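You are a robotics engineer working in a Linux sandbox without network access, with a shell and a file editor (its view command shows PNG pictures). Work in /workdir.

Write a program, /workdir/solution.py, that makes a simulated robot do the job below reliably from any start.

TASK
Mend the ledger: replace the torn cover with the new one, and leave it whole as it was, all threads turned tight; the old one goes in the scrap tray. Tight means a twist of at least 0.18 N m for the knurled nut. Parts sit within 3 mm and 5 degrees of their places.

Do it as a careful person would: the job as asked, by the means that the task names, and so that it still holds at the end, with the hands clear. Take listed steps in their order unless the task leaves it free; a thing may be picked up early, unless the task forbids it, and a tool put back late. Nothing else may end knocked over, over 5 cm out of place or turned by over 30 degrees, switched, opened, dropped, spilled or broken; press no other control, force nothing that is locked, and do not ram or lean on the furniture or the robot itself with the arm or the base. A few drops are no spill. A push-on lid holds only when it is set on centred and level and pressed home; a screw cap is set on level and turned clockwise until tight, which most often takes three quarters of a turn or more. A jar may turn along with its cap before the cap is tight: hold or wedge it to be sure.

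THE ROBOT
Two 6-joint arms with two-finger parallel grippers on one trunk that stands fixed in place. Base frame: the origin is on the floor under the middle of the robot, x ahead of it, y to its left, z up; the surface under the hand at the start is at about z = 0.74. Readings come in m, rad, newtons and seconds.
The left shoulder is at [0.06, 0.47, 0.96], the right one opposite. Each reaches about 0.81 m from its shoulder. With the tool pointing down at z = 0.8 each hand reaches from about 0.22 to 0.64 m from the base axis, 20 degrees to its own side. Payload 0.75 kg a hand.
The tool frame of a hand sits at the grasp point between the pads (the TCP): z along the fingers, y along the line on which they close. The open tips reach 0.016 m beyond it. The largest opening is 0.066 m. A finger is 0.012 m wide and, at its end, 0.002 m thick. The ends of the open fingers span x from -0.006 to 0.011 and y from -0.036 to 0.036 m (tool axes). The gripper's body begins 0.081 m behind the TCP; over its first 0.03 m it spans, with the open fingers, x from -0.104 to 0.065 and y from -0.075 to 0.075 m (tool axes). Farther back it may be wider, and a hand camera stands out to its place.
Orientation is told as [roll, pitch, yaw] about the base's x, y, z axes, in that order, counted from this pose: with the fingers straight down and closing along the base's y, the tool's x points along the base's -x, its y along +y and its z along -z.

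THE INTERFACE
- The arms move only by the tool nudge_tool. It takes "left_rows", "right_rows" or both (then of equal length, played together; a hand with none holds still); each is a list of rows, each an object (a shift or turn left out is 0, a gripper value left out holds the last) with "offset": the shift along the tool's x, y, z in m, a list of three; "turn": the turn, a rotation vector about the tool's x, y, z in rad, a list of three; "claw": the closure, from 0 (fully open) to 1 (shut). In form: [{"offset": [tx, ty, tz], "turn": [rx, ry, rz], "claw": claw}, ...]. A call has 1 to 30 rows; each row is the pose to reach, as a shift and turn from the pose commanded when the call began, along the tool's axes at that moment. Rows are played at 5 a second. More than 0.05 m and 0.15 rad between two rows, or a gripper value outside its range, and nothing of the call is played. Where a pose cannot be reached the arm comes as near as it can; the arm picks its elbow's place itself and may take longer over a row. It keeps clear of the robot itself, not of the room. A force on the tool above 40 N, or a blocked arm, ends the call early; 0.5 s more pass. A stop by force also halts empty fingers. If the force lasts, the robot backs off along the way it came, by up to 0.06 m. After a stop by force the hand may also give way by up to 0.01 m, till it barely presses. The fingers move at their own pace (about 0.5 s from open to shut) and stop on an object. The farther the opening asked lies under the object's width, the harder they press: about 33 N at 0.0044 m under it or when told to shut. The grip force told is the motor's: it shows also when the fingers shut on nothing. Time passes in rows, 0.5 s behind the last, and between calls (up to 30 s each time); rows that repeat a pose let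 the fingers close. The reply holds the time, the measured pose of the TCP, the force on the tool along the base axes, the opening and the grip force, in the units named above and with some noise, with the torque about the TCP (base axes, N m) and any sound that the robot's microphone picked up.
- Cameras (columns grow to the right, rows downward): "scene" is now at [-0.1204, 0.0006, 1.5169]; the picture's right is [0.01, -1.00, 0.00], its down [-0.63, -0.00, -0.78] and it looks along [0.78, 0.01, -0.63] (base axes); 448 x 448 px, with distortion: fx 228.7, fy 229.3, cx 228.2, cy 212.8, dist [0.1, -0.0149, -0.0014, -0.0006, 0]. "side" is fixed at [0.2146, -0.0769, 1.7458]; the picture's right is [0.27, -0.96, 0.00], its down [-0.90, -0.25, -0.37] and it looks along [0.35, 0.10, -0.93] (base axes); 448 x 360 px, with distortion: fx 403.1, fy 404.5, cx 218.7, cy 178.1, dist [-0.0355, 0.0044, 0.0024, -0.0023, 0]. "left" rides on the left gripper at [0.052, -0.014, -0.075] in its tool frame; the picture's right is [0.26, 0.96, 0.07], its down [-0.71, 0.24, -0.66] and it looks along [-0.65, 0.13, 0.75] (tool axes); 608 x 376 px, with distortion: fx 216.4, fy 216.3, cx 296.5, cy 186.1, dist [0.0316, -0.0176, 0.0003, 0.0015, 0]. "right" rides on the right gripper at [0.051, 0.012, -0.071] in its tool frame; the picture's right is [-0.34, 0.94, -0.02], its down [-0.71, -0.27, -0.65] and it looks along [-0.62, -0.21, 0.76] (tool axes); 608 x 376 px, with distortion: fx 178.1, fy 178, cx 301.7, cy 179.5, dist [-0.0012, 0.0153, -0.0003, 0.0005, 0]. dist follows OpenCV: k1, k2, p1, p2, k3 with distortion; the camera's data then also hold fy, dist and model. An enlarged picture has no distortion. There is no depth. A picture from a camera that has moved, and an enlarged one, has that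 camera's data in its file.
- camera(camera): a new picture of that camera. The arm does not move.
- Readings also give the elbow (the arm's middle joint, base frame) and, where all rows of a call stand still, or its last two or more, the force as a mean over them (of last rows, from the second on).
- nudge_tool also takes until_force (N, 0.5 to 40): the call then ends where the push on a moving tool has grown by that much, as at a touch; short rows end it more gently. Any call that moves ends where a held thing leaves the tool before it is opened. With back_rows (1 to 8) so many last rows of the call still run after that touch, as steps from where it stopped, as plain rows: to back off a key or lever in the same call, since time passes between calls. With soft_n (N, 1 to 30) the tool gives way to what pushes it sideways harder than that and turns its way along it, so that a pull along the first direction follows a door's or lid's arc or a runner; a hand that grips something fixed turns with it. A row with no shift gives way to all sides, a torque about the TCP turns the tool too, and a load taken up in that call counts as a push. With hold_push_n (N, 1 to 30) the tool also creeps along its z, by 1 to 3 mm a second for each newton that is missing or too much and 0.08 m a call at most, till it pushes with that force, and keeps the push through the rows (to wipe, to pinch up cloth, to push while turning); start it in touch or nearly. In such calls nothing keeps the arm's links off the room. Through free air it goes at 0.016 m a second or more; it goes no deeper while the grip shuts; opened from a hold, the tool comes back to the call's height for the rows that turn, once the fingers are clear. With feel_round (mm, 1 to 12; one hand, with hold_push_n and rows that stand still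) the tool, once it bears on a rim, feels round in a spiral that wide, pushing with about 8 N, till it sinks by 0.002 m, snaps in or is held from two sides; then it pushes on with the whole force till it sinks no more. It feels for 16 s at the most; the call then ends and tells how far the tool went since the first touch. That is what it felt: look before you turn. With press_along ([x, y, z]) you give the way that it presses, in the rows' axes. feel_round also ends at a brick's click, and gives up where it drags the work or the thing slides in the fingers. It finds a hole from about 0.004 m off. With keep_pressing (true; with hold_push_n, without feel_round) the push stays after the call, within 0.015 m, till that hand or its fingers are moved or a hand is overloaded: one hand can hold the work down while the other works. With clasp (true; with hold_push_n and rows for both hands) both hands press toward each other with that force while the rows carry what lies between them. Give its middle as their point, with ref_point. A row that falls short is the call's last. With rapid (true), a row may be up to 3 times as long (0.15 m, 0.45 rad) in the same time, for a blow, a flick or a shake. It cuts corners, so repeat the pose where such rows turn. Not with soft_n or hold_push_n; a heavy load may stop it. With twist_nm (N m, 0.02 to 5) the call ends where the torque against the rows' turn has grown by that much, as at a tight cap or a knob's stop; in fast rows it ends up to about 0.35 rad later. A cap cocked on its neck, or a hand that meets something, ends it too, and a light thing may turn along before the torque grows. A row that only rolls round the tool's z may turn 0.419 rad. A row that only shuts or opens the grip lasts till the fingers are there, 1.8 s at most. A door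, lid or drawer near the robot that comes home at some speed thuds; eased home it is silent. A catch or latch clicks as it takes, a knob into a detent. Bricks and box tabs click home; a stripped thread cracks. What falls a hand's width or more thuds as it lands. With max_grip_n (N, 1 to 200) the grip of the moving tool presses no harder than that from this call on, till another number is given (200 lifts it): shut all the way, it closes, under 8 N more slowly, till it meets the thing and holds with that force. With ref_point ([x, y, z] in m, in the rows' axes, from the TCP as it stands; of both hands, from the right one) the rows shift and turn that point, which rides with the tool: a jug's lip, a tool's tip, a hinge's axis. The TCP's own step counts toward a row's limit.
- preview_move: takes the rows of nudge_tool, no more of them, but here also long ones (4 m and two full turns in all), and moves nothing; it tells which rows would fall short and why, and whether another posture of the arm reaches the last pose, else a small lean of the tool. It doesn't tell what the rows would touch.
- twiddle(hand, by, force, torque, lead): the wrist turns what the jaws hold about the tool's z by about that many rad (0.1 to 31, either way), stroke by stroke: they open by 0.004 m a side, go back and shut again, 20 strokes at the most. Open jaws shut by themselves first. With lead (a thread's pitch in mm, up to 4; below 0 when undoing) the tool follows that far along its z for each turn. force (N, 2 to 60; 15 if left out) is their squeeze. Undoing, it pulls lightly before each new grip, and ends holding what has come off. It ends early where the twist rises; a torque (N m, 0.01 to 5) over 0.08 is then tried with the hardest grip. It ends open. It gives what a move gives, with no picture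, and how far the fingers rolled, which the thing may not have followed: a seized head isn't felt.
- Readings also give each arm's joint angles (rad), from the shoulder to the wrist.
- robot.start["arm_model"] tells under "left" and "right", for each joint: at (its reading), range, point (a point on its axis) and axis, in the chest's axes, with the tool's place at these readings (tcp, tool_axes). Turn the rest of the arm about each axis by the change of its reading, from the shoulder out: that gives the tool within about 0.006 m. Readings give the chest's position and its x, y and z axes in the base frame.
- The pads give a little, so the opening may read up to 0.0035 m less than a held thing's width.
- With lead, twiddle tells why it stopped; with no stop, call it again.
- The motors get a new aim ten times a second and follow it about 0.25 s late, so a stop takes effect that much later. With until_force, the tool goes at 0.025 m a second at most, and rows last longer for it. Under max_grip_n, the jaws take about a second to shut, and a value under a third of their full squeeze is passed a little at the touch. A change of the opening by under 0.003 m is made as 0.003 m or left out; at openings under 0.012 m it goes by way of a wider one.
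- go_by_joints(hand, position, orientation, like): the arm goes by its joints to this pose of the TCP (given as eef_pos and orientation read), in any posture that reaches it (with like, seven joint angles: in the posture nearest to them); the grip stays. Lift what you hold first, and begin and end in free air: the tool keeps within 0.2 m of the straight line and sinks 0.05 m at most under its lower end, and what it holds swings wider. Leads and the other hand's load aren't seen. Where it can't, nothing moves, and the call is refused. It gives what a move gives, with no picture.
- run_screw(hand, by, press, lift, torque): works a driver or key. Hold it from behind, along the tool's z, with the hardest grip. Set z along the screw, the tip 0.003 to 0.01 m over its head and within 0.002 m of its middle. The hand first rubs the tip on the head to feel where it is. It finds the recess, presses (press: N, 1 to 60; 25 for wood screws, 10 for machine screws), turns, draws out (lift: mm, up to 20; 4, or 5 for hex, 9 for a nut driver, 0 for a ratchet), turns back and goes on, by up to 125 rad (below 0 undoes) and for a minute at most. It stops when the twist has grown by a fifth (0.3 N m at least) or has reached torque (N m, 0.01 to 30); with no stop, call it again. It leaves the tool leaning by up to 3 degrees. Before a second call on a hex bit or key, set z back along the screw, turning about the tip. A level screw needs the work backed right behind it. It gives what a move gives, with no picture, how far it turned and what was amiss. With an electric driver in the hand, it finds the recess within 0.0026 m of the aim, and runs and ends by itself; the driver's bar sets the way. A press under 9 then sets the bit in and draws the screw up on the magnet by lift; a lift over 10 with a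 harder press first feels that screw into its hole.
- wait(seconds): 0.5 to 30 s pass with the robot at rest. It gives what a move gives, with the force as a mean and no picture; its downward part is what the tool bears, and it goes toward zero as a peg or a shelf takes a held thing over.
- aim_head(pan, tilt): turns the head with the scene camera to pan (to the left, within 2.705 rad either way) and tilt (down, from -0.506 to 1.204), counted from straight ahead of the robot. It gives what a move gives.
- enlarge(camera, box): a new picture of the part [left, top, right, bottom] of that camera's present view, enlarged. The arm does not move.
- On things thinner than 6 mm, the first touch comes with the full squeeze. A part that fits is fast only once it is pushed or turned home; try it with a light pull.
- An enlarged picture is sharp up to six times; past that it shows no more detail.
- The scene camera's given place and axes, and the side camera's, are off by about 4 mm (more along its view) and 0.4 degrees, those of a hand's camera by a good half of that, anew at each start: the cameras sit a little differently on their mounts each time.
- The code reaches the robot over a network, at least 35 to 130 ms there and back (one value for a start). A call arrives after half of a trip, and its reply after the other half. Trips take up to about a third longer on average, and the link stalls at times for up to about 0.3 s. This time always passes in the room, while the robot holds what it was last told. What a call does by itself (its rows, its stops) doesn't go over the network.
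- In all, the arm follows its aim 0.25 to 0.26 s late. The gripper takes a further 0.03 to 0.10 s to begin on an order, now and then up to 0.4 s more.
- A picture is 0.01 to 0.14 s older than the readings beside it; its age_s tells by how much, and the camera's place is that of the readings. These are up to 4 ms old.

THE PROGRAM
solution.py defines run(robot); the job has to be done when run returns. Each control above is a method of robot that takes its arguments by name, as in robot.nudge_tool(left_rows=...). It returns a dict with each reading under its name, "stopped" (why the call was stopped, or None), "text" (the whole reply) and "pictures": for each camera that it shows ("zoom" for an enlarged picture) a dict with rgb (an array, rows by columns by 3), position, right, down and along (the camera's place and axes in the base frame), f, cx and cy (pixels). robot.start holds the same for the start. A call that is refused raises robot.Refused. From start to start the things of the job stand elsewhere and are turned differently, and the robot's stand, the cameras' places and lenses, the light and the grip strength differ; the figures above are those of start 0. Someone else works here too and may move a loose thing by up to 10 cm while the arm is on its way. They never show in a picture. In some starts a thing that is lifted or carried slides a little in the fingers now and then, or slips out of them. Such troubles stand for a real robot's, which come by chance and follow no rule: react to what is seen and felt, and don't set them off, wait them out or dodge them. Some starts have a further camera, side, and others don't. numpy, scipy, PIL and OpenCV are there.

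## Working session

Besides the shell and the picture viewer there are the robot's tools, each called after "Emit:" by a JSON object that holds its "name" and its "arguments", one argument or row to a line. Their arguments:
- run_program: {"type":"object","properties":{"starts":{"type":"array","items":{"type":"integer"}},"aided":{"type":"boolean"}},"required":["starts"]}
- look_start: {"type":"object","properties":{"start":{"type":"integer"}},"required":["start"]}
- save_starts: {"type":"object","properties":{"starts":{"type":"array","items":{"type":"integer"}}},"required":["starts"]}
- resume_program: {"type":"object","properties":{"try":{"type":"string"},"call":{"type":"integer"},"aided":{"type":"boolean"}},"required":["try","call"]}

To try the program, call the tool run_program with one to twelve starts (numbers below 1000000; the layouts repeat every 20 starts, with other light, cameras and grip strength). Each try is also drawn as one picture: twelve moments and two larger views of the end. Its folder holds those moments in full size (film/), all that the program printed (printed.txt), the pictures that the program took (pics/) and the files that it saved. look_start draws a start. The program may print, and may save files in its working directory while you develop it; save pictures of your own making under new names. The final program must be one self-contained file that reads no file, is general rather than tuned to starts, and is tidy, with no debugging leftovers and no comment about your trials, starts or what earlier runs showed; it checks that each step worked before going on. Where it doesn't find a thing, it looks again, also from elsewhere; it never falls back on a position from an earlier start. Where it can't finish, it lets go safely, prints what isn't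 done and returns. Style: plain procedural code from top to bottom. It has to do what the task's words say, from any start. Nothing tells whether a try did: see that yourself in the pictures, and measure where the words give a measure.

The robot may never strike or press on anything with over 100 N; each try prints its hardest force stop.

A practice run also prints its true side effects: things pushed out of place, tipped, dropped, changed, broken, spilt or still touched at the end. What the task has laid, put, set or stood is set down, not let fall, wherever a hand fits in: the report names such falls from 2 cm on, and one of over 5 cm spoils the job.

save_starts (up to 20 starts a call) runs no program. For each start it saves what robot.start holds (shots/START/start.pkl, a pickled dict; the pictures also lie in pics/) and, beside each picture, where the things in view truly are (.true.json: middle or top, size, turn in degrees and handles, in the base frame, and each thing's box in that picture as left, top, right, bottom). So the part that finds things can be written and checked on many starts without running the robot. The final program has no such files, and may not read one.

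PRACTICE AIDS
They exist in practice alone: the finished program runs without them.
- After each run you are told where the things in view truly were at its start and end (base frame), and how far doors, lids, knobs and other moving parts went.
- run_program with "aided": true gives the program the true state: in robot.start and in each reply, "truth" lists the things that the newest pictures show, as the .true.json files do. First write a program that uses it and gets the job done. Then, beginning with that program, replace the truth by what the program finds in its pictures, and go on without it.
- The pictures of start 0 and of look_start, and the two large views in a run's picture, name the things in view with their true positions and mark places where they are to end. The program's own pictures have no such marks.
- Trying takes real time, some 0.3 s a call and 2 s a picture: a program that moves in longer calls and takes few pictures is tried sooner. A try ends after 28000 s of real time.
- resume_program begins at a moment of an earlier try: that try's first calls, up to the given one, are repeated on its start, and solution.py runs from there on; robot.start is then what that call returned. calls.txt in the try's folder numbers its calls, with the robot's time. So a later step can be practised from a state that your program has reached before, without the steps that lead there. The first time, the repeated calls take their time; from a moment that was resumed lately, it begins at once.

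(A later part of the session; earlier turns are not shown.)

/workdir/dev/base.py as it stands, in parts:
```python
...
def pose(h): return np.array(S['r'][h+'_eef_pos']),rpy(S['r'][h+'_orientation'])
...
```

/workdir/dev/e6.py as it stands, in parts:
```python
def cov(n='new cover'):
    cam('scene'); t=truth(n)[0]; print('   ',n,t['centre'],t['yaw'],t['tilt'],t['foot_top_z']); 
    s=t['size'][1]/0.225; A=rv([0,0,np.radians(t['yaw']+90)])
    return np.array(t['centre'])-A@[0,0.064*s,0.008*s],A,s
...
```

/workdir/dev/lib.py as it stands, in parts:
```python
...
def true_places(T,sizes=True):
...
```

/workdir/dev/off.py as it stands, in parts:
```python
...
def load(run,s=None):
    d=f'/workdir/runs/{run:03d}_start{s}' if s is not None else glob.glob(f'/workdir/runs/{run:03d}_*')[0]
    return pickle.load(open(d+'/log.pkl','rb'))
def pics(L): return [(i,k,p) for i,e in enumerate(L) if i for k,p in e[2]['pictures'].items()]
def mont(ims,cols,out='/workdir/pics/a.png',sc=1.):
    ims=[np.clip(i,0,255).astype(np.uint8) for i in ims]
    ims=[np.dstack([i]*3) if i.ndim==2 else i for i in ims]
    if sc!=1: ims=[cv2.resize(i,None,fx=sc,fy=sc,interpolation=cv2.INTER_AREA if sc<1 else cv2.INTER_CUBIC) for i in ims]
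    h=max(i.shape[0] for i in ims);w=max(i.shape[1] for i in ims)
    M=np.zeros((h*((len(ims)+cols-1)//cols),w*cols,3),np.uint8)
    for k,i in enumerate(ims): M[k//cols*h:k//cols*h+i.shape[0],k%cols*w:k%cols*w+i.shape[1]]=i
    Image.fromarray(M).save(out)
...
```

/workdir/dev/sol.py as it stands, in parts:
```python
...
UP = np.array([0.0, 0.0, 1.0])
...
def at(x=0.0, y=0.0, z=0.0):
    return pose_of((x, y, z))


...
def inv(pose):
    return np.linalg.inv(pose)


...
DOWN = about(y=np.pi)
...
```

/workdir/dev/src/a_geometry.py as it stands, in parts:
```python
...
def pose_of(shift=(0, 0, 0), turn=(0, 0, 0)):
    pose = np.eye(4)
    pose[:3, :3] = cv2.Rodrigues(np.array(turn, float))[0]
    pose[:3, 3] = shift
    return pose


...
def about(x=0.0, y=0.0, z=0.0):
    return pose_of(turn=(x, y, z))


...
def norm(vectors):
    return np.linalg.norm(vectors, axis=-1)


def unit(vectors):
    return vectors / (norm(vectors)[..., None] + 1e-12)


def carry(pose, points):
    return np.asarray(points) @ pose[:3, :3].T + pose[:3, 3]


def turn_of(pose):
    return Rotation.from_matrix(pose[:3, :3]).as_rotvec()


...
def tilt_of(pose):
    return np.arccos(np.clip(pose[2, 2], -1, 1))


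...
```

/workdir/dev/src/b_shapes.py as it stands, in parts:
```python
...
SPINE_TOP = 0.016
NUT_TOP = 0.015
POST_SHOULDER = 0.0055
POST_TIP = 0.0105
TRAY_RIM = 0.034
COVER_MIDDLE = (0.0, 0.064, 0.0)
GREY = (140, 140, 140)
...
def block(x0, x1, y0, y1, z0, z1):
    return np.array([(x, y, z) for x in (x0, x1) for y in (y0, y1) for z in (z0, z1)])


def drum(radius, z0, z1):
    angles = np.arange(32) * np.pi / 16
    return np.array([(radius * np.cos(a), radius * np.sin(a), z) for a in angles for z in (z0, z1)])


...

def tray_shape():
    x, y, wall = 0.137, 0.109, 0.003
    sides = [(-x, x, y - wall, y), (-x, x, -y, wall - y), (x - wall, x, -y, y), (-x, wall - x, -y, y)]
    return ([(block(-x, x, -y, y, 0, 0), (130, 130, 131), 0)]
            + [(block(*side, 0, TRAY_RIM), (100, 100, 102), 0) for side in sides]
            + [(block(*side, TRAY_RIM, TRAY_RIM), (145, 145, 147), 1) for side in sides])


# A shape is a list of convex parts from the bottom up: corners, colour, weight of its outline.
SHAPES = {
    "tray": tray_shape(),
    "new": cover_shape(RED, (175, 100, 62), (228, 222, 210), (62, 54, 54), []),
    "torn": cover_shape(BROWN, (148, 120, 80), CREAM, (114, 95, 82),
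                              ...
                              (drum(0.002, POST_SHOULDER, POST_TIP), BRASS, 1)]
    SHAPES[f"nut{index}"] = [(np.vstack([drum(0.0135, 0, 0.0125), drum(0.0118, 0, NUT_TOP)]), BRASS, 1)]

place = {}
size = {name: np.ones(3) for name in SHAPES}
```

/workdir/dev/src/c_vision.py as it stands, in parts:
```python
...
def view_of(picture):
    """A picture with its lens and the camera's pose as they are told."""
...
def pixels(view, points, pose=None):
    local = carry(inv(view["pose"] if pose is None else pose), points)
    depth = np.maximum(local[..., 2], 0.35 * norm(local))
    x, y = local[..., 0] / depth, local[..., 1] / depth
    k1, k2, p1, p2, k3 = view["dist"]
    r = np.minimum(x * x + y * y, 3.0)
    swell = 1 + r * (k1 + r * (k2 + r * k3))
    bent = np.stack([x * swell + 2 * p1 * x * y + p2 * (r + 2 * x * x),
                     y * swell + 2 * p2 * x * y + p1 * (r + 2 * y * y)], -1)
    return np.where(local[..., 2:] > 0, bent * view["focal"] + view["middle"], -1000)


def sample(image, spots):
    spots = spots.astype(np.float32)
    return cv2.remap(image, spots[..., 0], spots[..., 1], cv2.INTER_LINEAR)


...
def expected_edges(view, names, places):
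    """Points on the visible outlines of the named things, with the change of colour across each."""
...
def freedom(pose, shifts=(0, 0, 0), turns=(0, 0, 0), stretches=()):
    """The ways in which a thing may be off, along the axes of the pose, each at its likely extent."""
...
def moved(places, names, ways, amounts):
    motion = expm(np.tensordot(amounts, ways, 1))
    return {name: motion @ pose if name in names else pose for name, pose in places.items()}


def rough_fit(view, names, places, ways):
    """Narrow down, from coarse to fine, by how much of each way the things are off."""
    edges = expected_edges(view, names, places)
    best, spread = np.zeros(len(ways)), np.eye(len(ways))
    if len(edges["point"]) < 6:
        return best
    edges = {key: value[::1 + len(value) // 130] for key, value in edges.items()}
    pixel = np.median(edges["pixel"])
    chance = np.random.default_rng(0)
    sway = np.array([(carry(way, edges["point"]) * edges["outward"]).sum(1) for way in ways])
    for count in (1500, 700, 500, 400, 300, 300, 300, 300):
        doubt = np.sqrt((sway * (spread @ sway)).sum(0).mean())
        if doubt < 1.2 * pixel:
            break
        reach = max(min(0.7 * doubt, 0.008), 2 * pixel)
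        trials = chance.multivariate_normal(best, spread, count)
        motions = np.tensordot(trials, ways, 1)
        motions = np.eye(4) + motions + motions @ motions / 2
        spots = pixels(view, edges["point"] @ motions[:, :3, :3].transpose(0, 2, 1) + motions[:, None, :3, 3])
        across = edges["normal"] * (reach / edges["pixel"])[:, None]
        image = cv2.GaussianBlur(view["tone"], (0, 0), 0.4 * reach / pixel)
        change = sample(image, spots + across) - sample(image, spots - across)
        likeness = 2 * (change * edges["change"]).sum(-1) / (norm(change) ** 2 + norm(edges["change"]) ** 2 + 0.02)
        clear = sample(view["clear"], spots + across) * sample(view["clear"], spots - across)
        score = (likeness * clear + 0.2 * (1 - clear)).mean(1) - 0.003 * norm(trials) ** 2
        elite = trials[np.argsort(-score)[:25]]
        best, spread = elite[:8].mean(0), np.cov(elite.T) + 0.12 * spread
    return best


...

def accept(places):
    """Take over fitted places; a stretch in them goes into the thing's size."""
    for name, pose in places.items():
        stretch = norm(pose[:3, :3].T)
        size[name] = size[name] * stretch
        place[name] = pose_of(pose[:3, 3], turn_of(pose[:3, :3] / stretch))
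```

View /workdir/pics/a.png

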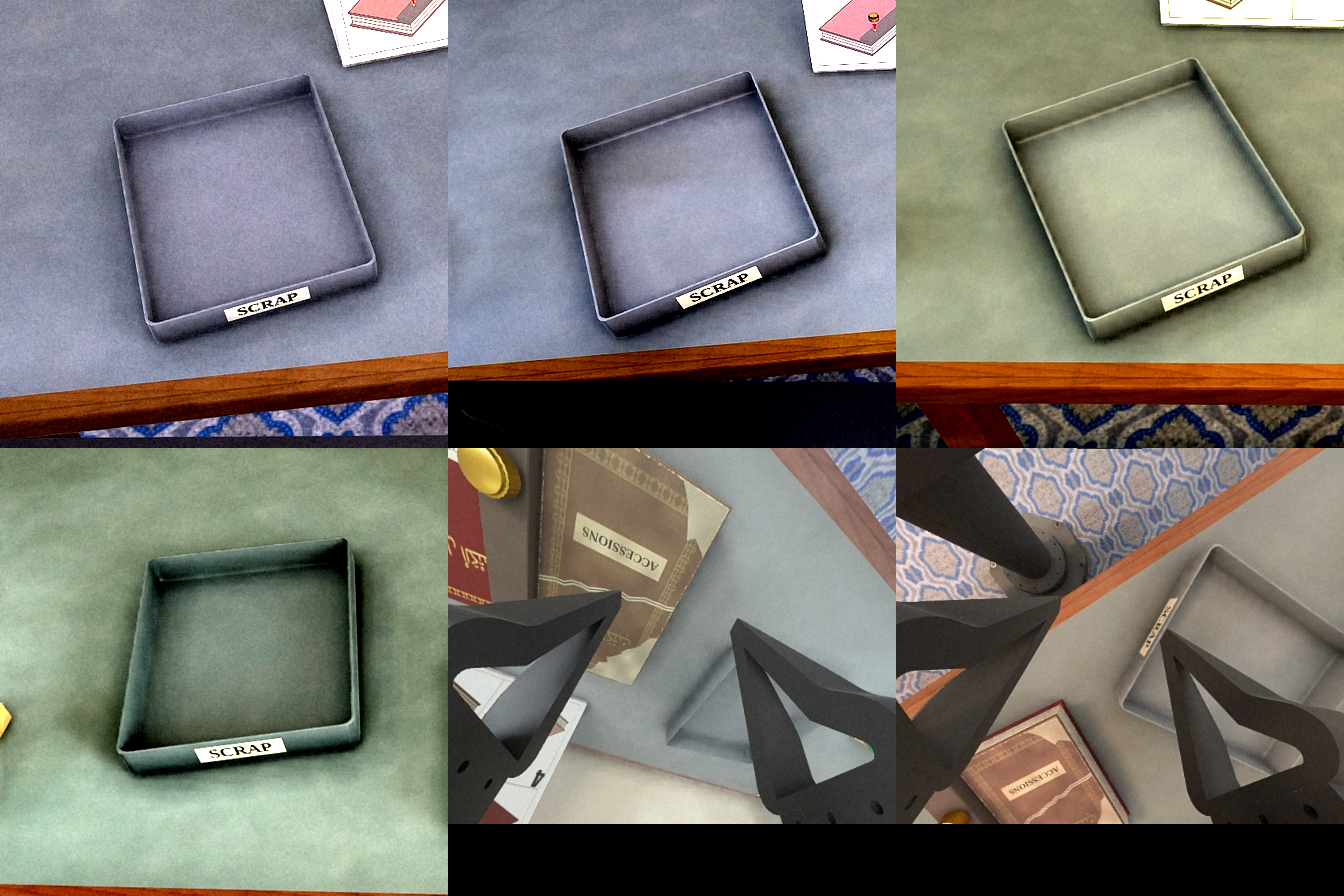

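```bash
cd /workdir/dev && python - <<'E'
import re
s=open('src/b_shapes.py').read()
a=s.index('def tray_shape'); b=s.index('# A shape is')
s=s[:a]+s[b:]
s=s.replace('''    "tray": tray_shape(),
''','''    "tray": [(block(-0.14, 0.14, -0.112, 0.112, 0, TRAY_RIM), (108, 108, 109), 0.1),
             (block(-0.14, 0.14, -0.112, 0.112, TRAY_RIM, TRAY_RIM), GREY, 0.5),
             (block(-0.137, 0.137, -0.109, 0.109, TRAY_RIM, TRAY_RIM), (108, 108, 109), 1)],
''').replace('TRAY_RIM = 0.034','TRAY_RIM = 0.0375').replace('drum(0.0135, 0, 0.0125), drum(0.0118, 0, NUT_TOP)','drum(0.013, 0.0005, 0.012), drum(0.0113, 0, NUT_TOP)').replace('NUT_TOP = 0.015','NUT_TOP = 0.0145')
open('src/b_shapes.py','w').write(s)
s=open('src/c_vision.py').read()
a=s.index('def rough_fit'); b=s.index('def accept')
s=s[:a]+'''def narrow_down(score, sway, spread):
    """Search by ever tighter random trials; score is told how many pixels the trials still scatter."""
    chance = np.random.default_rng(0)
    best = np.zeros(len(spread))
    for count in (1500, 800, 600, 400, 400, 300, 300, 300, 300, 300):
        scatter = np.sqrt((sway @ spread * sway).sum(1).mean())
        if scatter < 0.8:
            break
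        trials = chance.multivariate_normal(best, spread, count)
        elite = trials[np.argsort(-score(trials, scatter))[:25]]
        best, spread = elite[:6].mean(0), np.cov(elite.T) + 0.12 * spread
    return best


def sway_of(view, edges, ways):
    """How many pixels each way moves each edge point across its edge."""
    points = edges["point"]
    return np.transpose([((pixels(view, points + 0.01 * carry(way, points)) - pixels(view, points))
                          * edges["normal"]).sum(1) / 0.01 for way in ways])


def fit_colours(view, edges, ways):
    """The coarse stage: bring the right colours to the two sides of each edge."""
    edges = {key: value[::1 + len(value) // 130] for key, value in edges.items()}
    pixel = np.median(edges["pixel"])

    def score(trials, scatter):
        reach = max(min(0.7 * scatter, 0.008 / pixel), 2)
        motions = np.tensordot(trials, ways, 1)
        motions = np.eye(4) + motions + motions @ motions / 2
        spots = pixels(view, edges["point"] @ motions[:, :3, :3].transpose(0, 2, 1) + motions[:, None, :3, 3])
        outside, inside = spots + reach * edges["normal"], spots - reach * edges["normal"]
        image = cv2.GaussianBlur(view["tone"], (0, 0), 0.4 * reach)
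        change = sample(image, outside) - sample(image, inside)
        likeness = 2 * (change * edges["change"]).sum(-1) / (norm(change) ** 2 + norm(edges["change"]) ** 2 + 0.02)
        clear = sample(view["clear"], outside) * sample(view["clear"], inside)
        return (likeness * clear + 0.2 * (1 - clear)).mean(1) - 0.003 * norm(trials) ** 2

    return narrow_down(score, sway_of(view, edges, ways), np.eye(len(ways)))


def edge_strength(view, edges, span):
    """How sharply the colour changes the expected way, by half pixels across each edge."""
    offsets = np.arange(-span - 0.75, span + 0.8, 0.5)
    normal = edges["normal"][:, None]
    lines = pixels(view, edges["point"])[:, None] + normal * offsets[:, None]
    profile = np.exp([sample(view["tone"], lines + k * normal[..., ::-1] * (1, -1)) for k in range(-2, 3)]).mean(0)
    profile /= cv2.blur(profile, (17, 1))
    slope = ((profile[:, 3:] - profile[:, :-3]) * unit(edges["change"])[:, None]).sum(-1)
    return slope / (0.02 + 0.1 * norm(edges["change"])[:, None])


def fit_lines(view, edges, ways):
    """The middle stage: lay as many edge points as possible on sharp edges nearby."""
    span = 20
    strength = np.maximum(edge_strength(view, edges, span), 0).astype(np.float32)
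    strength = strength ** 2 / (strength ** 2 + 4)
    sway = sway_of(view, edges, ways)
    weights = np.sqrt(edges["weight"])

    def score(trials, scatter):
        width = 1 + 2 * int(0.7 * scatter)
        wide = cv2.blur(cv2.dilate(strength, np.ones((1, width))), (width, 1))
        columns = np.clip(np.rint(2 * (trials @ sway.T + span)), 0, 4 * span).astype(int)
        return wide[np.arange(len(sway)), columns] @ weights / weights.sum() - 0.002 * norm(trials) ** 2

    return narrow_down(score, sway, inv(np.eye(len(ways)) + sway.T @ sway / len(sway) / 3 ** 2))


def match_edges(view, edges, span):
    """For each edge point, how many pixels off the picture's edge lies, and whether there is one."""
    strength = edge_strength(view, edges, span + 0.5)
    offsets = np.arange(-span, span + 0.1, 0.5)
    before, peak, after = strength[:, :-2], strength[:, 1:-1], strength[:, 2:]
    merit = peak * (peak > 1) * (peak >= before) * (peak > after) * np.exp(-(offsets / span) ** 2)
    pick = np.arange(len(peak)), merit.argmax(1)
    bend = np.minimum(before[pick] + after[pick] - 2 * peak[pick], -1e-6)
    found = merit[pick] > 0
    return np.where(found, offsets[pick[1]] + 0.25 * (before[pick] - after[pick]) / bend, span), found


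def edge_noise(edges):
    return np.hypot(0.45, 0.00015 / edges["pixel"])


def fit(views, names, ways, places):
    """Move the named things together till their outlines lie on those in the pictures.

    Returns the new places, the share of the expected edge points that were found, and their number.
    """
    amounts = np.zeros(len(ways))
    for stage in (fit_colours, fit_lines):
        edges = expected_edges(views[0], names, moved(places, names, ways, amounts))
        if len(edges["point"]) < 6:
            return places, 0.0, 0
        amounts += stage(views[0], edges, ways)
    for span in (4, 3, 3):
        rows = []
        for view in views:
            edges = expected_edges(view, names, moved(places, names, ways, amounts))
            if len(edges["point"]):
                gaps, found = match_edges(view, edges, span)
                rows.append(np.c_[np.c_[sway_of(view, edges, ways), gaps] / edge_noise(edges)[:, None],
                                  found, edges["weight"]])
        if not rows:
            return places, 0.0, 0
        rows = np.vstack(rows)
        sway, gaps, found, weights = rows[:, :-3], rows[:, -3], rows[:, -2], rows[:, -1]
        step = np.zeros(len(ways))
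        for width in (span, 0.7 * span, 2, 2):
            trust = sway.T * 0.3 * found * weights / (1 + ((gaps - sway @ step) / width) ** 2) ** 2
            step = np.linalg.solve(trust @ sway + np.eye(len(ways)), trust @ gaps - amounts)
        amounts += step
    share = np.average(found * (abs(gaps - sway @ step) < 2.2), weights=weights)
    return moved(places, names, ways, amounts), share, weights.sum()


'''+s[b:]
open('src/c_vision.py','w').write(s)
E
cat > t1.py <<'E'
from lib import *
ims=[]
for s in range(20):
    L=load(4 if s<10 else 9,s); P=pics(L); T=true_places(L[P[0][0]][2]['truth'])
    place.clear(); place.update(T); o=f'{s}'
    for k,names in((3,['torn','ledger','nut0','nut1']),(4,['new']),(5,['tray'])):
        v=view_of(P[k][2]); n=names[0]; t=time.time(); s0=size[n].copy()
        ways=freedom(place[n],(.012,.012,.002),(.02*(k==3),.01*(k==3),.06),[(.02,.02,.02)] if k<5 else [(.04,0,0),(0,.04,0)])
        pl,q,c=fit([v],names,ways,place); accept(pl)
        d=inv(T[n])@place[n]
        o+=f' | {q:.2f} {c:.0f} {(d[:2,3]*1e3).round(0)} {np.degrees(turn_of(d)[2]).round(1)} {(size[n]/s0).round(3)[:1+(k==5)]}'
    print(o)
E
python t1.py
```

```text
0 | 0.75 418 [-7. 14.] -0.5 [0.997] | 0.80 203 [-11.  14.] -0.4 [0.986] | 0.94 185 [-12.  11.] 0.1 [0.993 1.   ]
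1 | 0.69 372 [-7.  6.] -0.1 [0.988] | 0.82 243 [-4. 10.] 0.4 [0.989] | 0.95 194 [-11.   3.] -0.3 [0.99  0.996]
2 | 0.77 378 [-2.  7.] -0.3 [0.991] | 0.81 134 [-5.  6.] 0.4 [0.991] | 0.95 161 [-2.  6.] -0.3 [0.997 0.998]
3 | 0.77 428 [5. 8.] 0.2 [0.999] | 0.80 180 [7. 7.] 0.6 [0.997] | 0.96 151 [0. 9.] 0.3 [1. 1.]
4 | 0.88 382 [5. 7.] -0.3 [0.992] | 0.72 150 [6. 6.] -0.2 [0.994] | 0.95 132 [9. 4.] 0.4 [1.007 1.007]
5 | 0.81 402 [ 2. -7.] -0.2 [1.001] | 0.66 74 [ 3. -7.] 0.3 [1.002] | 0.95 165 [-2. -6.] 0.0 [1.003 1.002]
6 | 0.87 396 [ 8. -4.] -0.0 [1.003] | 0.80 222 [ 7. -4.] -0.2 [1.006] | 0.94 176 [4. 0.] 0.7 [1.005 1.002]
7 | 0.78 418 [-7.  7.] 0.3 [0.994] | 0.82 231 [-5.  7.] 1.2 [0.989] | 0.94 188 [-17.   3.] 0.1 [0.982 0.99 ]
8 | 0.86 386 [-3. -3.] 0.4 [1.] | 0.79 209 [-5. -1.] 0.4 [0.993] | 0.94 151 [-9. -4.] 0.1 [0.989 0.994]
9 | 0.83 324 [8. 1.] 0.8 [0.996] | 0.88 249 [ 8. -3.] 0.6 [0.999] | 0.95 162 [-0. -2.] 0.1 [1.    0.996]
10 | 0.70 326 [ 3. -7.] -0.3 [1.014] | 0.71 164 [ 4. -8.] -0.1 [1.01] | 0.94 186 [5. 3.] -0.3 [1.008 1.009]
11 | 0.79 354 [ 2. -1.] 0.1 [0.997] | 0.82 267 [ 4. -1.] 0.5 [0.995] | 0.94 165 [-1. -4.] 0.5 [0.996 0.996]
12 | 0.77 359 [-2. -4.] -0.4 [0.995] | 0.85 246 [-3. -3.] -0.3 [0.993] | 0.95 185 [-2. -8.] 0.3 [0.991 0.989]
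13 | 0.90 392 [ 1. -4.] -0.2 [0.992] | 0.84 260 [ 2. -4.] -0.3 [0.994] | 0.93 190 [-3. -8.] 0.3 [0.991 0.989]
14 | 0.69 322 [ 1. -2.] -0.5 [0.992] | 0.76 174 [ 1. -2.] 0.4 [0.991] | 0.95 172 [-1. -7.] -0.0 [0.989 0.992]
15 | 0.77 364 [10. 10.] 0.7 [1.009] | 0.87 208 [14.  1.] 0.3 [1.013] | 0.96 198 [9. 5.] 0.4 [1.014 1.008]
16 | 0.77 386 [1. 6.] 0.3 [0.996] | 0.84 262 [3. 7.] 0.3 [0.99] | 0.95 173 [-2.  5.] 0.4 [0.999 1.   ]
17 | 0.70 338 [12. -5.] -0.3 [1.004] | 0.83 260 [  7. -13.] -0.4 [1.006] | 0.97 158 [ 7. -9.] -0.6 [1.009 1.008]
18 | 0.69 332 [1. 1.] 0.4 [1.004] | 0.71 186 [-1.  1.] -0.4 [1.002] | 0.97 203 [-3.  2.] -0.4 [1.005 1.009]
19 | 0.68 346 [-9.  5.] -0.1 [0.98] | 0.84 270 [-7. 12.] 1.0 [0.976] | 0.96 170 [-16.   1.] 0.1 [0.978 0.982]
```

```bash
cd /workdir/dev && cat > src/d_arm.py <<'E'

# ---------------------------------------------------------------- the arms

SHOULDER = {"left": np.array([0.06, 0.47, 0.96]), "right": np.array([0.06, -0.47, 0.96])}
UPPER_ARM = (0.05955, 0.0, 0.3)
FOREARM = 0.3
WRIST = 0.19974

# What separates a reading from the truth, each at its likely extent: the arm's footing (6),
# the joints' zeros (6), the sag of shoulder and elbow (2) and the camera's mount (6).
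FLAW_SPREAD = np.array([0.01] * 3 + [0.006] * 3 + [0.012, 0.02, 0.02, 0.035, 0.035, 0.035]
                       + [0.01] * 2 + [0.002] * 3 + [0.004] * 3)
flaws = {hand: np.zeros(len(FLAW_SPREAD)) for hand in SHOULDER}
readings = {}


def tool_pose(hand, joints):
    return (pose_of(SHOULDER[hand], joints[0] * UP) @ about(y=joints[1])
            @ pose_of(UPPER_ARM, (0, joints[2], 0)) @ pose_of(FOREARM * UP, joints[3] * UP)
            @ about(y=joints[4]) @ pose_of(WRIST * UP, joints[5] * UP))


def wrist_from_shoulder(hand, pose):
    return pose[..., :3, 3] - WRIST * pose[..., :3, 2] - SHOULDER[hand]


def joints_for(hand, pose):
    x, y, z = wrist_from_shoulder(hand, pose)
    upper, crook = norm(UPPER_ARM), np.arctan2(UPPER_ARM[0], UPPER_ARM[2])
    bend = np.arccos(min((x * x + y * y + z * z - upper ** 2 - FOREARM ** 2) / (2 * upper * FOREARM), 1))
    swing = np.arctan2(y, x)
    lean = np.arctan2(np.hypot(x, y), z) - np.arctan2(FOREARM * np.sin(bend), upper + FOREARM * np.cos(bend))
    rest = about(y=-lean - bend) @ about(z=-swing) @ pose
    return np.array([swing, lean - crook, bend + crook, np.arctan2(rest[1, 2], rest[0, 2]),
                     tilt_of(rest), np.arctan2(rest[2, 1], -rest[2, 0])])


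def joint_flaws(flaw, joints):
    forearm = np.sin(joints[1] + joints[2])
    return flaw[6:12] + np.array([0, flaw[12] * (np.sin(joints[1] + 0.2) + 0.5 * forearm), flaw[13] * forearm, 0, 0, 0])


def true_pose(hand, read, flaw):
    joints = joints_for(hand, read)
    return pose_of(flaw[:3], flaw[3:6]) @ tool_pose(hand, joints + joint_flaws(flaw, joints))


def read_joints(hand, pose):
    """The joint readings at which the hand truly has this pose."""
    flaw = flaws[hand]
    joints = joints_for(hand, inv(pose_of(flaw[:3], flaw[3:6])) @ pose)
    return joints - joint_flaws(flaw, joints - joint_flaws(flaw, joints))


def read_pose(hand):
    roll, pitch, yaw = readings[hand + "_orientation"]
    return at(*readings[hand + "_eef_pos"]) @ about(z=yaw) @ about(y=pitch) @ about(x=roll) @ DOWN


def hand_pose(hand):
    return true_pose(hand, read_pose(hand), flaws[hand])


def opening(hand):
    return readings[hand + "_gripper_width"]


def camera_pose(hand, view, flaw):
    return true_pose(hand, view["read"], flaw) @ view["mount"] @ pose_of(flaw[14:17], flaw[17:])


def hand_view(hand, picture):
    """A hand camera's picture at its true pose, with the fingers masked out."""
    view = view_of(picture)
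    view["read"] = read_pose(hand)
    view["mount"] = inv(view["read"]) @ view["pose"]
    view["pose"] = camera_pose(hand, view, flaws[hand])
    finger = np.vstack([block(-0.008, 0.013, -0.002, 0.005, 0.018, 0.018),
                        block(-0.016, 0.021, -0.002, 0.04, -0.03, -0.07)])
    carriage = block(-0.02, 0.021, 0, 0.075, -0.055, -0.075)
    for corners in (finger, carriage):
        for side in (-1, 1):
            spots = pixels(view, (corners + (0, opening(hand) / 2, 0)) * (1, side, 1), view["mount"])
            cv2.fillConvexPoly(view["clear"], cv2.convexHull(spots.astype(np.int32)), 0)
    return view

E
cat >> lib.py <<'E'
def hv(L,i,hand):
    for e in L[:i]:
        readings.update({k:v for k,v in e[2].items() if k.startswith(('left_','right_'))})
    return hand_view(hand,list(L[i][2]['pictures'].values())[0])
def rgb(view):
    im=np.clip(np.exp(view['tone'])-15,0,255); im[view['clear']<.5]+=(0,0,60); return im
E
cat > t.py <<'E'
from lib import *
ims=[]
for r,s,k,h in((9,12,8,'right'),(9,11,20,'left'),(9,15,8,'right'),(9,17,20,'left'),(8,7,5,'right'),(9,18,8,'right')):
    L=load(r,s); P=pics(L); v=hv(L,P[k][0],h); ims.append(rgb(v))
    print(joints_for(h,read_pose(h)),readings[h+'_joint angles'],v['mount'][:3,3],v['focal'],v['dist'])
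mont(ims,2)
E
python t.py
```

```text
[ 0.7981  0.5487  1.4927 -0.3808  1.1426 -0.408 ] [0.798, 0.548, 0.0, 1.496, -0.38, 1.141, -0.41] [ 0.0502  0.0089 -0.0691] [191.1 191.7] [ 0.0493 -0.0135 -0.001   0.0017  0.    ]
[-0.7817  0.5061  1.5029  0.376   1.1553  0.4075] [0.782, 0.506, 0.0, 1.504, -0.377, 1.155, -0.407] [ 0.0494 -0.0079 -0.0721] [172.2 172.3] [-0.0111 -0.0009 -0.0004 -0.0002  0.    ]
[ 0.5751  0.4386  1.7    -0.396   1.0452 -0.3752] [0.574, 0.438, 0.0, 1.7, -0.396, 1.045, -0.375] [ 0.054   0.0176 -0.0742] [208.8 208.7] [-0.0176 -0.0003  0.0013 -0.0003  0.    ]
[-0.8168  0.5204  1.5164  0.3753  1.1293  0.3947] [0.817, 0.52, 0.0, 1.517, -0.377, 1.129, -0.396] [ 0.0485 -0.0145 -0.0744] [160.8 161.1] [-0.002   0.0051 -0.0006  0.0002  0.    ]
[0.5796 0.3112 1.8684 0.0329 0.9365 0.4222] [0.579, 0.311, 0.0, 1.868, 0.033, 0.935, 0.422] [ 0.0546  0.0105 -0.0731] [232.3 231.6] [ 0.0055 -0.0143  0.0004  0.0004  0.    ]
[ 0.4962  0.3906  1.7638 -0.4041  1.0263 -0.371 ] [0.496, 0.391, 0.0, 1.765, -0.403, 1.026, -0.372] [ 0.052   0.0118 -0.0705] [211.6 211.3] [ 0.0152 -0.0121 -0.0021 -0.0004  0.    ]
```

View /workdir/pics/a.png

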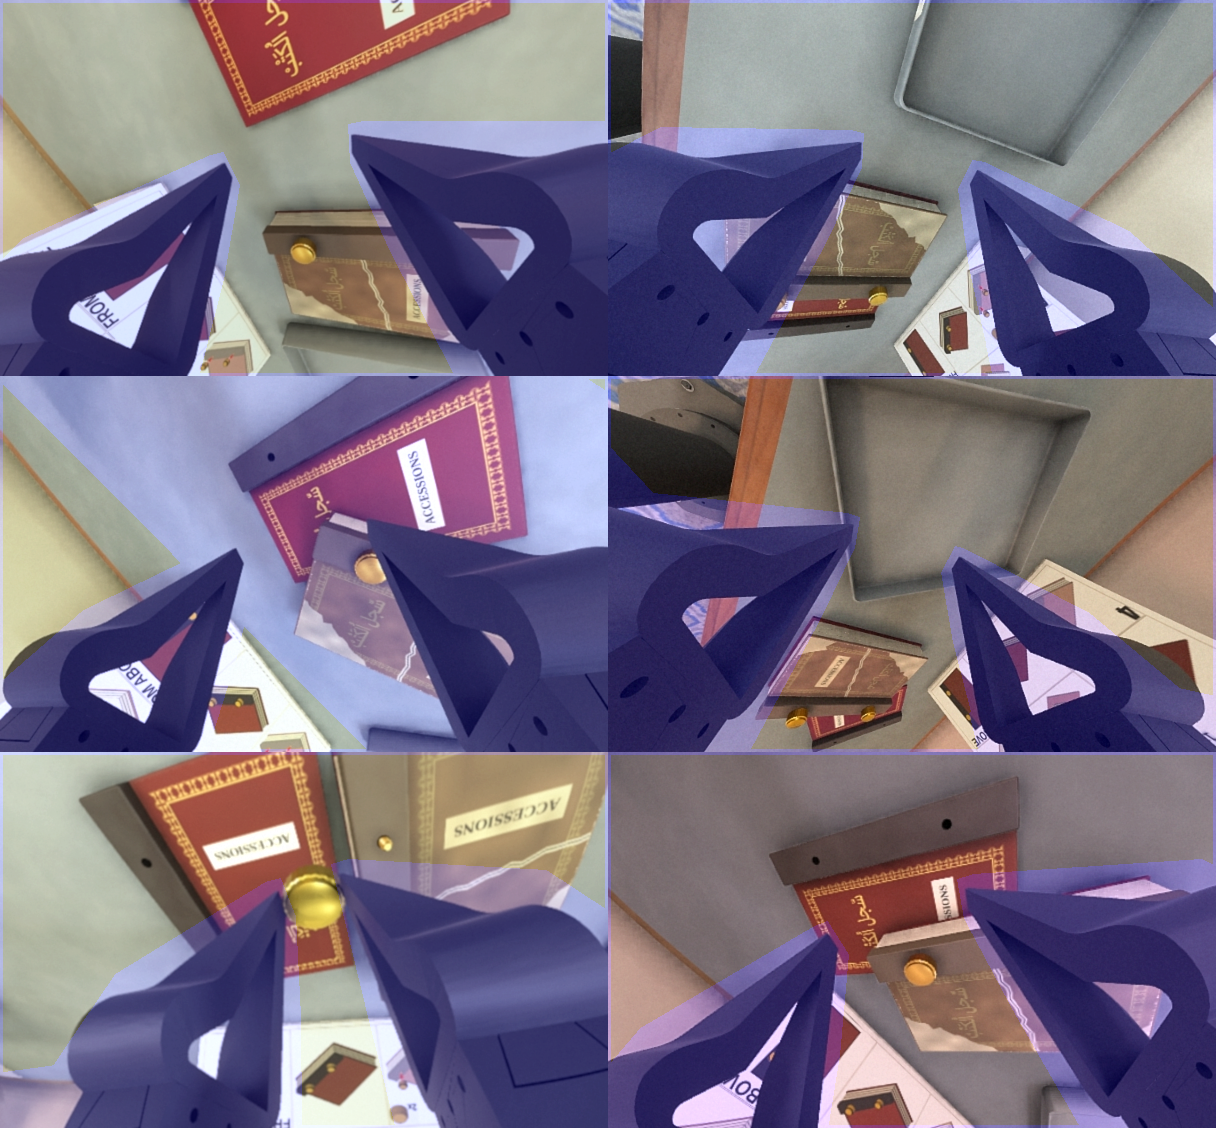

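```bash
cd /workdir/dev && python - <<'E'
s=open('src/c_vision.py').read()
s=s.replace('np.maximum(local[..., 2], 0.35 * norm(local))','np.maximum(local[..., 2], 0.35 * np.hypot(local[..., 0], local[..., 1]))')
s=s.replace('np.where(local[..., 2:] > 0, bent * view["focal"] + view["middle"], -1000)','bent * view["focal"] + view["middle"]')
open('src/c_vision.py','w').write(s)
s=open('src/d_arm.py').read()
s+='''
def sightings(view, names, shift, turn):
    """The edge points found in a view whose own pose is in doubt: on the things, and in the picture."""
    places, share, count = fit([view], names, freedom(view["pose"], [shift] * 3, [turn] * 3), place)
    if share < 0.45 or count < 20:
        return None
    edges = expected_edges(view, names, places)
    gaps, found = match_edges(view, edges, 3)
    return {"view": view, "share": share, "name": edges["name"], "normal": edges["normal"],
            "point": carry(place[names[0]] @ inv(places[names[0]]), edges["point"]),
            "spot": pixels(view, edges["point"]) + gaps[:, None] * edges["normal"],
            "weight": found * np.sqrt(0.1 * edges["weight"]) / edge_noise(edges)}


def solve_flaws(hand, seen, groups):
    """Find the arm's flaws and the things' places that explain all sightings at once."""
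    splits = np.cumsum([len(FLAW_SPREAD)] + [len(ways) for _, ways in groups])

    def misses(unknowns):
        flaw, *amounts = np.split(unknowns, splits)
        motions = {name: np.eye(4) for name in place}
        for (names, ways), amount in zip(groups, amounts):
            motions = moved(motions, names, ways, amount)
        result = []
        for sight in seen:
            points = sight["point"].copy()
            for name, motion in motions.items():
                points[sight["name"] == name] = carry(motion, points[sight["name"] == name])
            spots = pixels(sight["view"], points, camera_pose(hand, sight["view"], flaw * FLAW_SPREAD))
            result.append(((spots - sight["spot"]) * sight["normal"]).sum(1) * sight["weight"])
        return result

    def softened(unknowns):
        miss = np.concatenate(misses(unknowns))
        return np.r_[miss / (1 + (miss / 0.5) ** 2) ** 0.3, unknowns]

    unknowns = least_squares(softened, np.zeros(splits[-1]), ftol=1e-4, max_nfev=60).x
    flaw, *amounts = np.split(unknowns, splits)
    flaws[hand] = flaw * FLAW_SPREAD
    for (names, ways), amount in zip(groups, amounts):
        accept(moved(place, names, ways, amount))
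    return [np.median(abs(miss[miss != 0])) for miss in misses(unknowns)]

'''
open('src/d_arm.py','w').write(s)
E
cat > t2.py <<'E'
from lib import *
BOOK=['torn','ledger','nut0','nut1']
out={}
for s in [int(a) for a in sys.argv[1:]] or list(range(10,20))+[22,25]:
    L=load(9,s); P=pics(L); T=true_places(L[P[0][0]][2]['truth']); s0=size['new'][0]
    place.clear(); place.update(T)
    for k,names in((3,BOOK),(4,['new']),(5,['tray'])):
        v=view_of(P[k][2]); n=names[0]
        ways=freedom(place[n],(.012,.012,.01),(.02*(k==3),.01*(k==3),.06))
        accept(fit([v],names,ways,place)[0])
    for h,ks,names in(('right',range(6,16),BOOK+['new']),('left',range(16,26),BOOK+['tray'])):
        t=time.time(); flaws[h]=flaws[h]*0
        V=[hv(L,P[k][0],h) for k in ks]
        for sh,tu in((.008,.045),(.002,.008)):
            for v in V: v['pose']=camera_pose(h,v,flaws[h])
            seen=[sightings(v,names,sh,tu) for v in V]
            G=[(BOOK,freedom(place['ledger'],(.003,.003,.003),(.01,.01,.005))),([names[-1]],freedom(place[names[-1]],(.003,.003,.003),(0,0,.005)))]
            if h=='right': G.append((BOOK+['new'],freedom(place['ledger'],stretches=[(.015,)*3])))
            m=solve_flaws(h,[x for x in seen if x],G)
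            if sh>.005 and all(seen) and max(m)<.5: continue
            print(s,h,np.array([x['share'] if x else 0 for x in seen]).round(2),np.round(m,2))
        print('    ',(flaws[h]/FLAW_SPREAD).round(1),round(size['new'][0]/s0,4),round(time.time()-t,1))
        for v in V: v['pose']=camera_pose(h,v,flaws[h])
        out[s,h]=(dict(place),dict(size),flaws[h])
pickle.dump(out,open('cal9.pkl','wb'))
E
OMP_NUM_THREADS=1 python t2.py
```

```text
10 right [0.63 0.62 0.67 0.73 0.86 0.75 0.69 0.64 0.64 0.82] [0.17 0.2  0.26 0.17 0.14 0.17 0.19 0.18 0.21 0.15]
     [-0.2 -0.5  0.7 -0.3 -0.7 -0.3 -0.5  0.   0.   0.3  0.1 -1.8  0.2 -0.   1.6  0.4 -0.2 -0.6  0.9  0.2] 0.9995 2.6
10 left [0.83 0.88 0.74 0.78 0.8  0.82 0.9  0.82 0.   0.75] [0.14 0.17 0.19 0.24 0.2  0.1  0.19 0.15 0.22]
10 left [0.87 0.86 0.77 0.82 0.82 0.85 0.88 0.85 0.68 0.77] [0.15 0.17 0.17 0.23 0.19 0.11 0.19 0.15 0.21 0.22]
     [-1.6 -0.6  0.7 -0.2  0.6  0.1 -0.7  0.3 -0.4  0.9 -1.5 -1.2 -0.2  0.   0.9 -0.6 -1.3 -0.6  0.5  0.1] 0.9995 2.3
11 right [0.74 0.7  0.81 0.88 0.85 0.83 0.75 0.83 0.74 0.84] [0.18 0.23 0.2  0.17 0.22 0.17 0.14 0.14 0.23 0.17]
     [ 0.7 -0.3 -0.4 -0.2 -0.6  0.1 -0.3  0.  -0.   0.4 -0.2 -0.5  0.3 -0.2  0.4 -0.3  0.6 -0.7  0.7  0.4] 0.9947 2.5
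11 left [0.93 0.69 0.84 0.81 0.86 0.64 0.8  0.87 0.88 0.85] [0.15 0.28 0.18 0.18 0.17 0.36 0.23 0.14 0.21 0.15]
     [-0.3 -0.5 -0.3 -0.6  1.   0.1  0.  -0.3 -0.3  0.1  0.2 -1.8 -0.1  0.  -0.4  0.2  0.3 -0.1 -1.1 -1. ] 0.9947 2.3
12 right [0.74 0.76 0.86 0.86 0.78 0.81 0.73 0.83 0.83 0.77] [0.15 0.21 0.16 0.2  0.2  0.17 0.2  0.14 0.14 0.24]
     [ 0.3 -0.7 -0.5 -0.9  0.7 -0.1 -0.3  0.1 -0.2 -0.1  1.3  1.1 -0.2 -0.1  0.3  0.6 -2.1  0.8 -0.4 -0.1] 0.9982 2.7
12 left [0.79 0.69 0.83 0.81 0.84 0.71 0.8  0.75 0.83 0.83] [0.19 0.25 0.16 0.22 0.16 0.26 0.17 0.19 0.14 0.19]
     [ 0.5 -0.2 -0.2 -0.9  0.7  0.2  0.7 -0.1  0.2 -1.8  0.4 -1.2 -0.  -0.3 -1.  -0.2 -0.2 -0.2 -0.6 -0.5] 0.9982 2.2
13 right [0.78 0.71 0.83 0.82 0.88 0.86 0.75 0.78 0.85 0.83] [0.16 0.24 0.17 0.17 0.21 0.13 0.2  0.16 0.15 0.22]
     [ 0.5 -1.  -0.5 -1.1 -0.8 -0.1 -0.4  0.3  0.1  0.4 -1.   1.5 -0.1 -0.   0.8 -0.2 -0.5 -0.9  0.3  0.2] 0.9968 2.4
13 left [0.84 0.86 0.82 0.77 0.81 0.8  0.83 0.85 0.79 0.78] [0.14 0.16 0.11 0.25 0.18 0.22 0.15 0.16 0.17 0.16]
     [ 0.7 -0.7 -0.3 -0.7  0.1 -0.1  0.3  0.1 -0.2 -0.3  0.6  0.7  0.1  0.1  0.6 -0.9  1.9 -0.8 -0.  -0.1] 0.9968 2.4
14 right [0.71 0.64 0.8  0.84 0.79 0.71 0.68 0.76 0.75 0.69] [0.15 0.21 0.18 0.2  0.13 0.23 0.2  0.16 0.13 0.14]
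     [ 0.4 -0.  -0.7  0.4  0.2 -0.  -0.3 -0.2 -0.4  0.2  0.4 -1.1  0.2  0.1  1.7 -0.9 -0.5 -0.1  0.9  0.3] 0.9984 2.3
14 left [0.86 0.72 0.91 0.8  0.8  0.67 0.73 0.79 0.8  0.81] [0.16 0.27 0.2  0.18 0.18 0.25 0.16 0.16 0.15 0.15]
     [-0.7 -0.3 -0.3 -0.5  0.4  0.3  0.3  0.3 -0.5 -0.7 -1.2 -0.6 -0.1  0.1 -1.3 -1.1 -0.4  0.6  0.1  0.1] 0.9984 2.4
15 right [0.72 0.68 0.73 0.83 0.69 0.76 0.71 0.86 0.73 0.74] [0.18 0.26 0.18 0.16 0.28 0.18 0.21 0.14 0.27 0.19]
     [ 0.4 -0.2  0.8 -0.3  0.6  0.  -0.1  0.1 -0.2  0.3 -0.   0.8 -0.3  0.4  0.8  0.1  0.  -0.3 -0.   0. ] 1.0014 2.6
15 left [0.78 0.85 0.89 0.85 0.82 0.5  0.97 0.84 0.86 0.73] [0.15 0.15 0.09 0.13 0.17 1.02 0.13 0.13 0.17 0.14]
15 left [0.84 0.83 0.87 0.89 0.81 0.79 0.96 0.85 0.86 0.77] [0.15 0.19 0.07 0.15 0.2  0.25 0.11 0.13 0.19 0.15]
     [-0.6  0.2  0.7 -0.3  0.4  1.   1.6 -0.1 -0.3 -2.  -1.7 -1.5 -0.1  0.5  0.1 -0.1 -2.7 -1.3 -0.1 -0.3] 1.0014 2.2
16 right [0.68 0.68 0.77 0.75 0.75 0.68 0.74 0.8  0.78 0.76] [0.19 0.31 0.22 0.18 0.16 0.21 0.23 0.15 0.19 0.16]
     [-0.3  0.1 -0.6 -0.5  0.6  0.3  0.8  0.1 -0.4 -0.7 -0.7  0.9  0.   0.2  1.2 -0.9  1.7  0.5  0.2  0.1] 0.9927 2.6
16 left [0.81 0.77 0.77 0.8  0.83 0.72 0.83 0.8  0.87 0.79] [0.14 0.27 0.13 0.14 0.12 0.21 0.17 0.2  0.13 0.11]
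     [ 0.1 -0.  -0.3 -0.3  0.1 -0.1 -0.1  0.2 -0.2  0.7  0.3  0.7  0.1 -0.2  1.4 -0.5  1.5 -0.6 -0.2 -0.2] 0.9927 2.1
17 right [0.68 0.75 0.8  0.87 0.78 0.74 0.69 0.69 0.81 0.84] [0.15 0.26 0.17 0.22 0.17 0.22 0.28 0.18 0.19 0.16]
     [ 0.3 -0.6  0.7  0.2  0.3 -0.5 -1.1  0.5 -0.4  1.2 -0.1 -0.7 -0.3  0.   0.6  0.3  0.1  0.6 -0.7 -0.7] 1.007 2.2
17 left [0.85 0.98 0.85 0.84 0.83 0.91 0.96 0.87 0.83 0.8 ] [0.18 0.28 0.21 0.3  0.14 0.19 0.18 0.14 0.21 0.21]
     [ 0.5 -0.1  0.1 -0.3  0.7 -0.   0.2  0.4 -0.9 -0.6  0.8 -0.7 -0.5 -0.  -0.2 -0.2  0.5 -1.1  0.7  0.4] 1.007 2.0
18 right [0.66 0.63 0.7  0.77 0.89 0.69 0.66 0.7  0.66 0.77] [0.2  0.31 0.26 0.14 0.13 0.2  0.15 0.16 0.22 0.14]
     [ 0.1  0.1 -0.   0.1 -0.4 -0.1 -0.2 -0.2  0.1  0.3 -0.2 -0.2  0.2  0.2  0.1 -0.2 -0.2 -0.6 -0.1 -0.2] 0.9941 2.3
18 left [0.72 0.71 0.71 0.75 0.76 0.51 0.8  0.83 0.64 0.77] [0.23 0.18 0.18 0.21 0.22 1.42 0.24 0.2  0.23 0.15]
     [-0.9  0.1 -0.  -0.4 -0.6  0.5  0.5 -0.2 -0.4 -0.8 -1.1 -0.   0.1  0.2 -0.1  0.   1.6 -1.  -0.   0.1] 0.9941 2.3
19 right [0.64 0.69 0.77 0.72 0.68 0.77 0.67 0.73 0.62 0.66] [0.22 0.27 0.24 0.24 0.14 0.23 0.2  0.17 0.24 0.18]
     [-0.2 -0.6 -0.7 -0.3  0.4 -0.6 -1.   0.9 -0.3  2.3 -1.6 -0.6 -0.7  0.6 -0.   0.7 -1.9 -0.  -0.6 -0.6] 0.9979 2.4
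19 left [0.78 0.76 0.88 0.71 0.67 0.66 0.67 0.78 0.79 0.73] [0.21 0.23 0.14 0.2  0.22 0.58 0.27 0.17 0.21 0.21]
19 left [0.82 0.86 0.88 0.79 0.82 0.76 0.72 0.78 0.85 0.84] [0.18 0.21 0.14 0.15 0.23 0.24 0.19 0.17 0.22 0.17]
     [ 0.4  0.2 -1.2 -0.1 -0.1  0.3  0.8  0.3 -0.1 -0.3  0.7  0.3  0.1 -0.4 -0.5  0.6 -0.1 -0.1  0.5  0.4] 0.9979 2.3
22 right [0.87 0.77 0.77 0.78 0.68 0.89 0.88 0.79 0.71 0.79] [0.18 0.26 0.17 0.16 0.17 0.16 0.21 0.14 0.15 0.2 ]
     [ 0.2 -0.5 -0.5  0.3  0.3 -0.1 -0.3 -0.3 -0.   0.5 -0.5  0.5  0.2 -0.2  0.4  0.3  1.2  0.6  0.5  0.4] 0.9942 2.1
22 left [0.82 0.81 0.82 0.76 0.85 0.94 0.82 0.77 0.82 0.84] [0.16 0.16 0.2  0.16 0.21 0.28 0.19 0.23 0.23 0.15]
     [ 1.  -0.  -0.2  0.3 -0.4  0.4  1.4  0.2  0.1 -1.7  0.1  0.1  0.1  0.1 -1.9 -0.6 -2.1  0.1 -0.3  0. ] 0.9942 1.9
25 right [0.68 0.58 0.48 0.59 0.87 0.85 0.69 0.65 0.47 0.77] [0.26 0.29 0.3  0.28 0.44 0.24 0.51 0.24 0.31 0.25]
25 right [0.7  0.58 0.69 0.69 0.86 0.88 0.69 0.73 0.64 0.77] [0.26 0.29 0.19 0.31 0.47 0.24 0.5  0.21 0.28 0.23]
     [-0.5  0.3  0.4  0.1  0.  -0.5 -0.8  0.6 -0.6  1.4 -1.7  0.8 -0.3 -0.2  0.3  1.2 -2.9 -0.3  0.5  0.5] 1.0103 2.7
25 left [0.75 0.84 0.86 0.75 0.72 0.73 0.76 0.75 0.77 0.62] [0.25 0.5  0.3  0.25 0.24 0.45 0.31 0.2  0.31 0.33]
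25 left [0.82 0.92 0.86 0.81 0.88 0.69 0.79 0.83 0.84 0.75] [0.19 0.54 0.36 0.24 0.27 0.4  0.36 0.21 0.34 0.34]
     [ 0.7  0.8  0.6 -1.1  1.1  0.4  1.2  0.2 -0.3 -1.4  1.3 -0.4 -0.1 -0.4 -1.2 -0.3  0.1 -0.6 -0.5 -0.3] 1.0103 3.0
```

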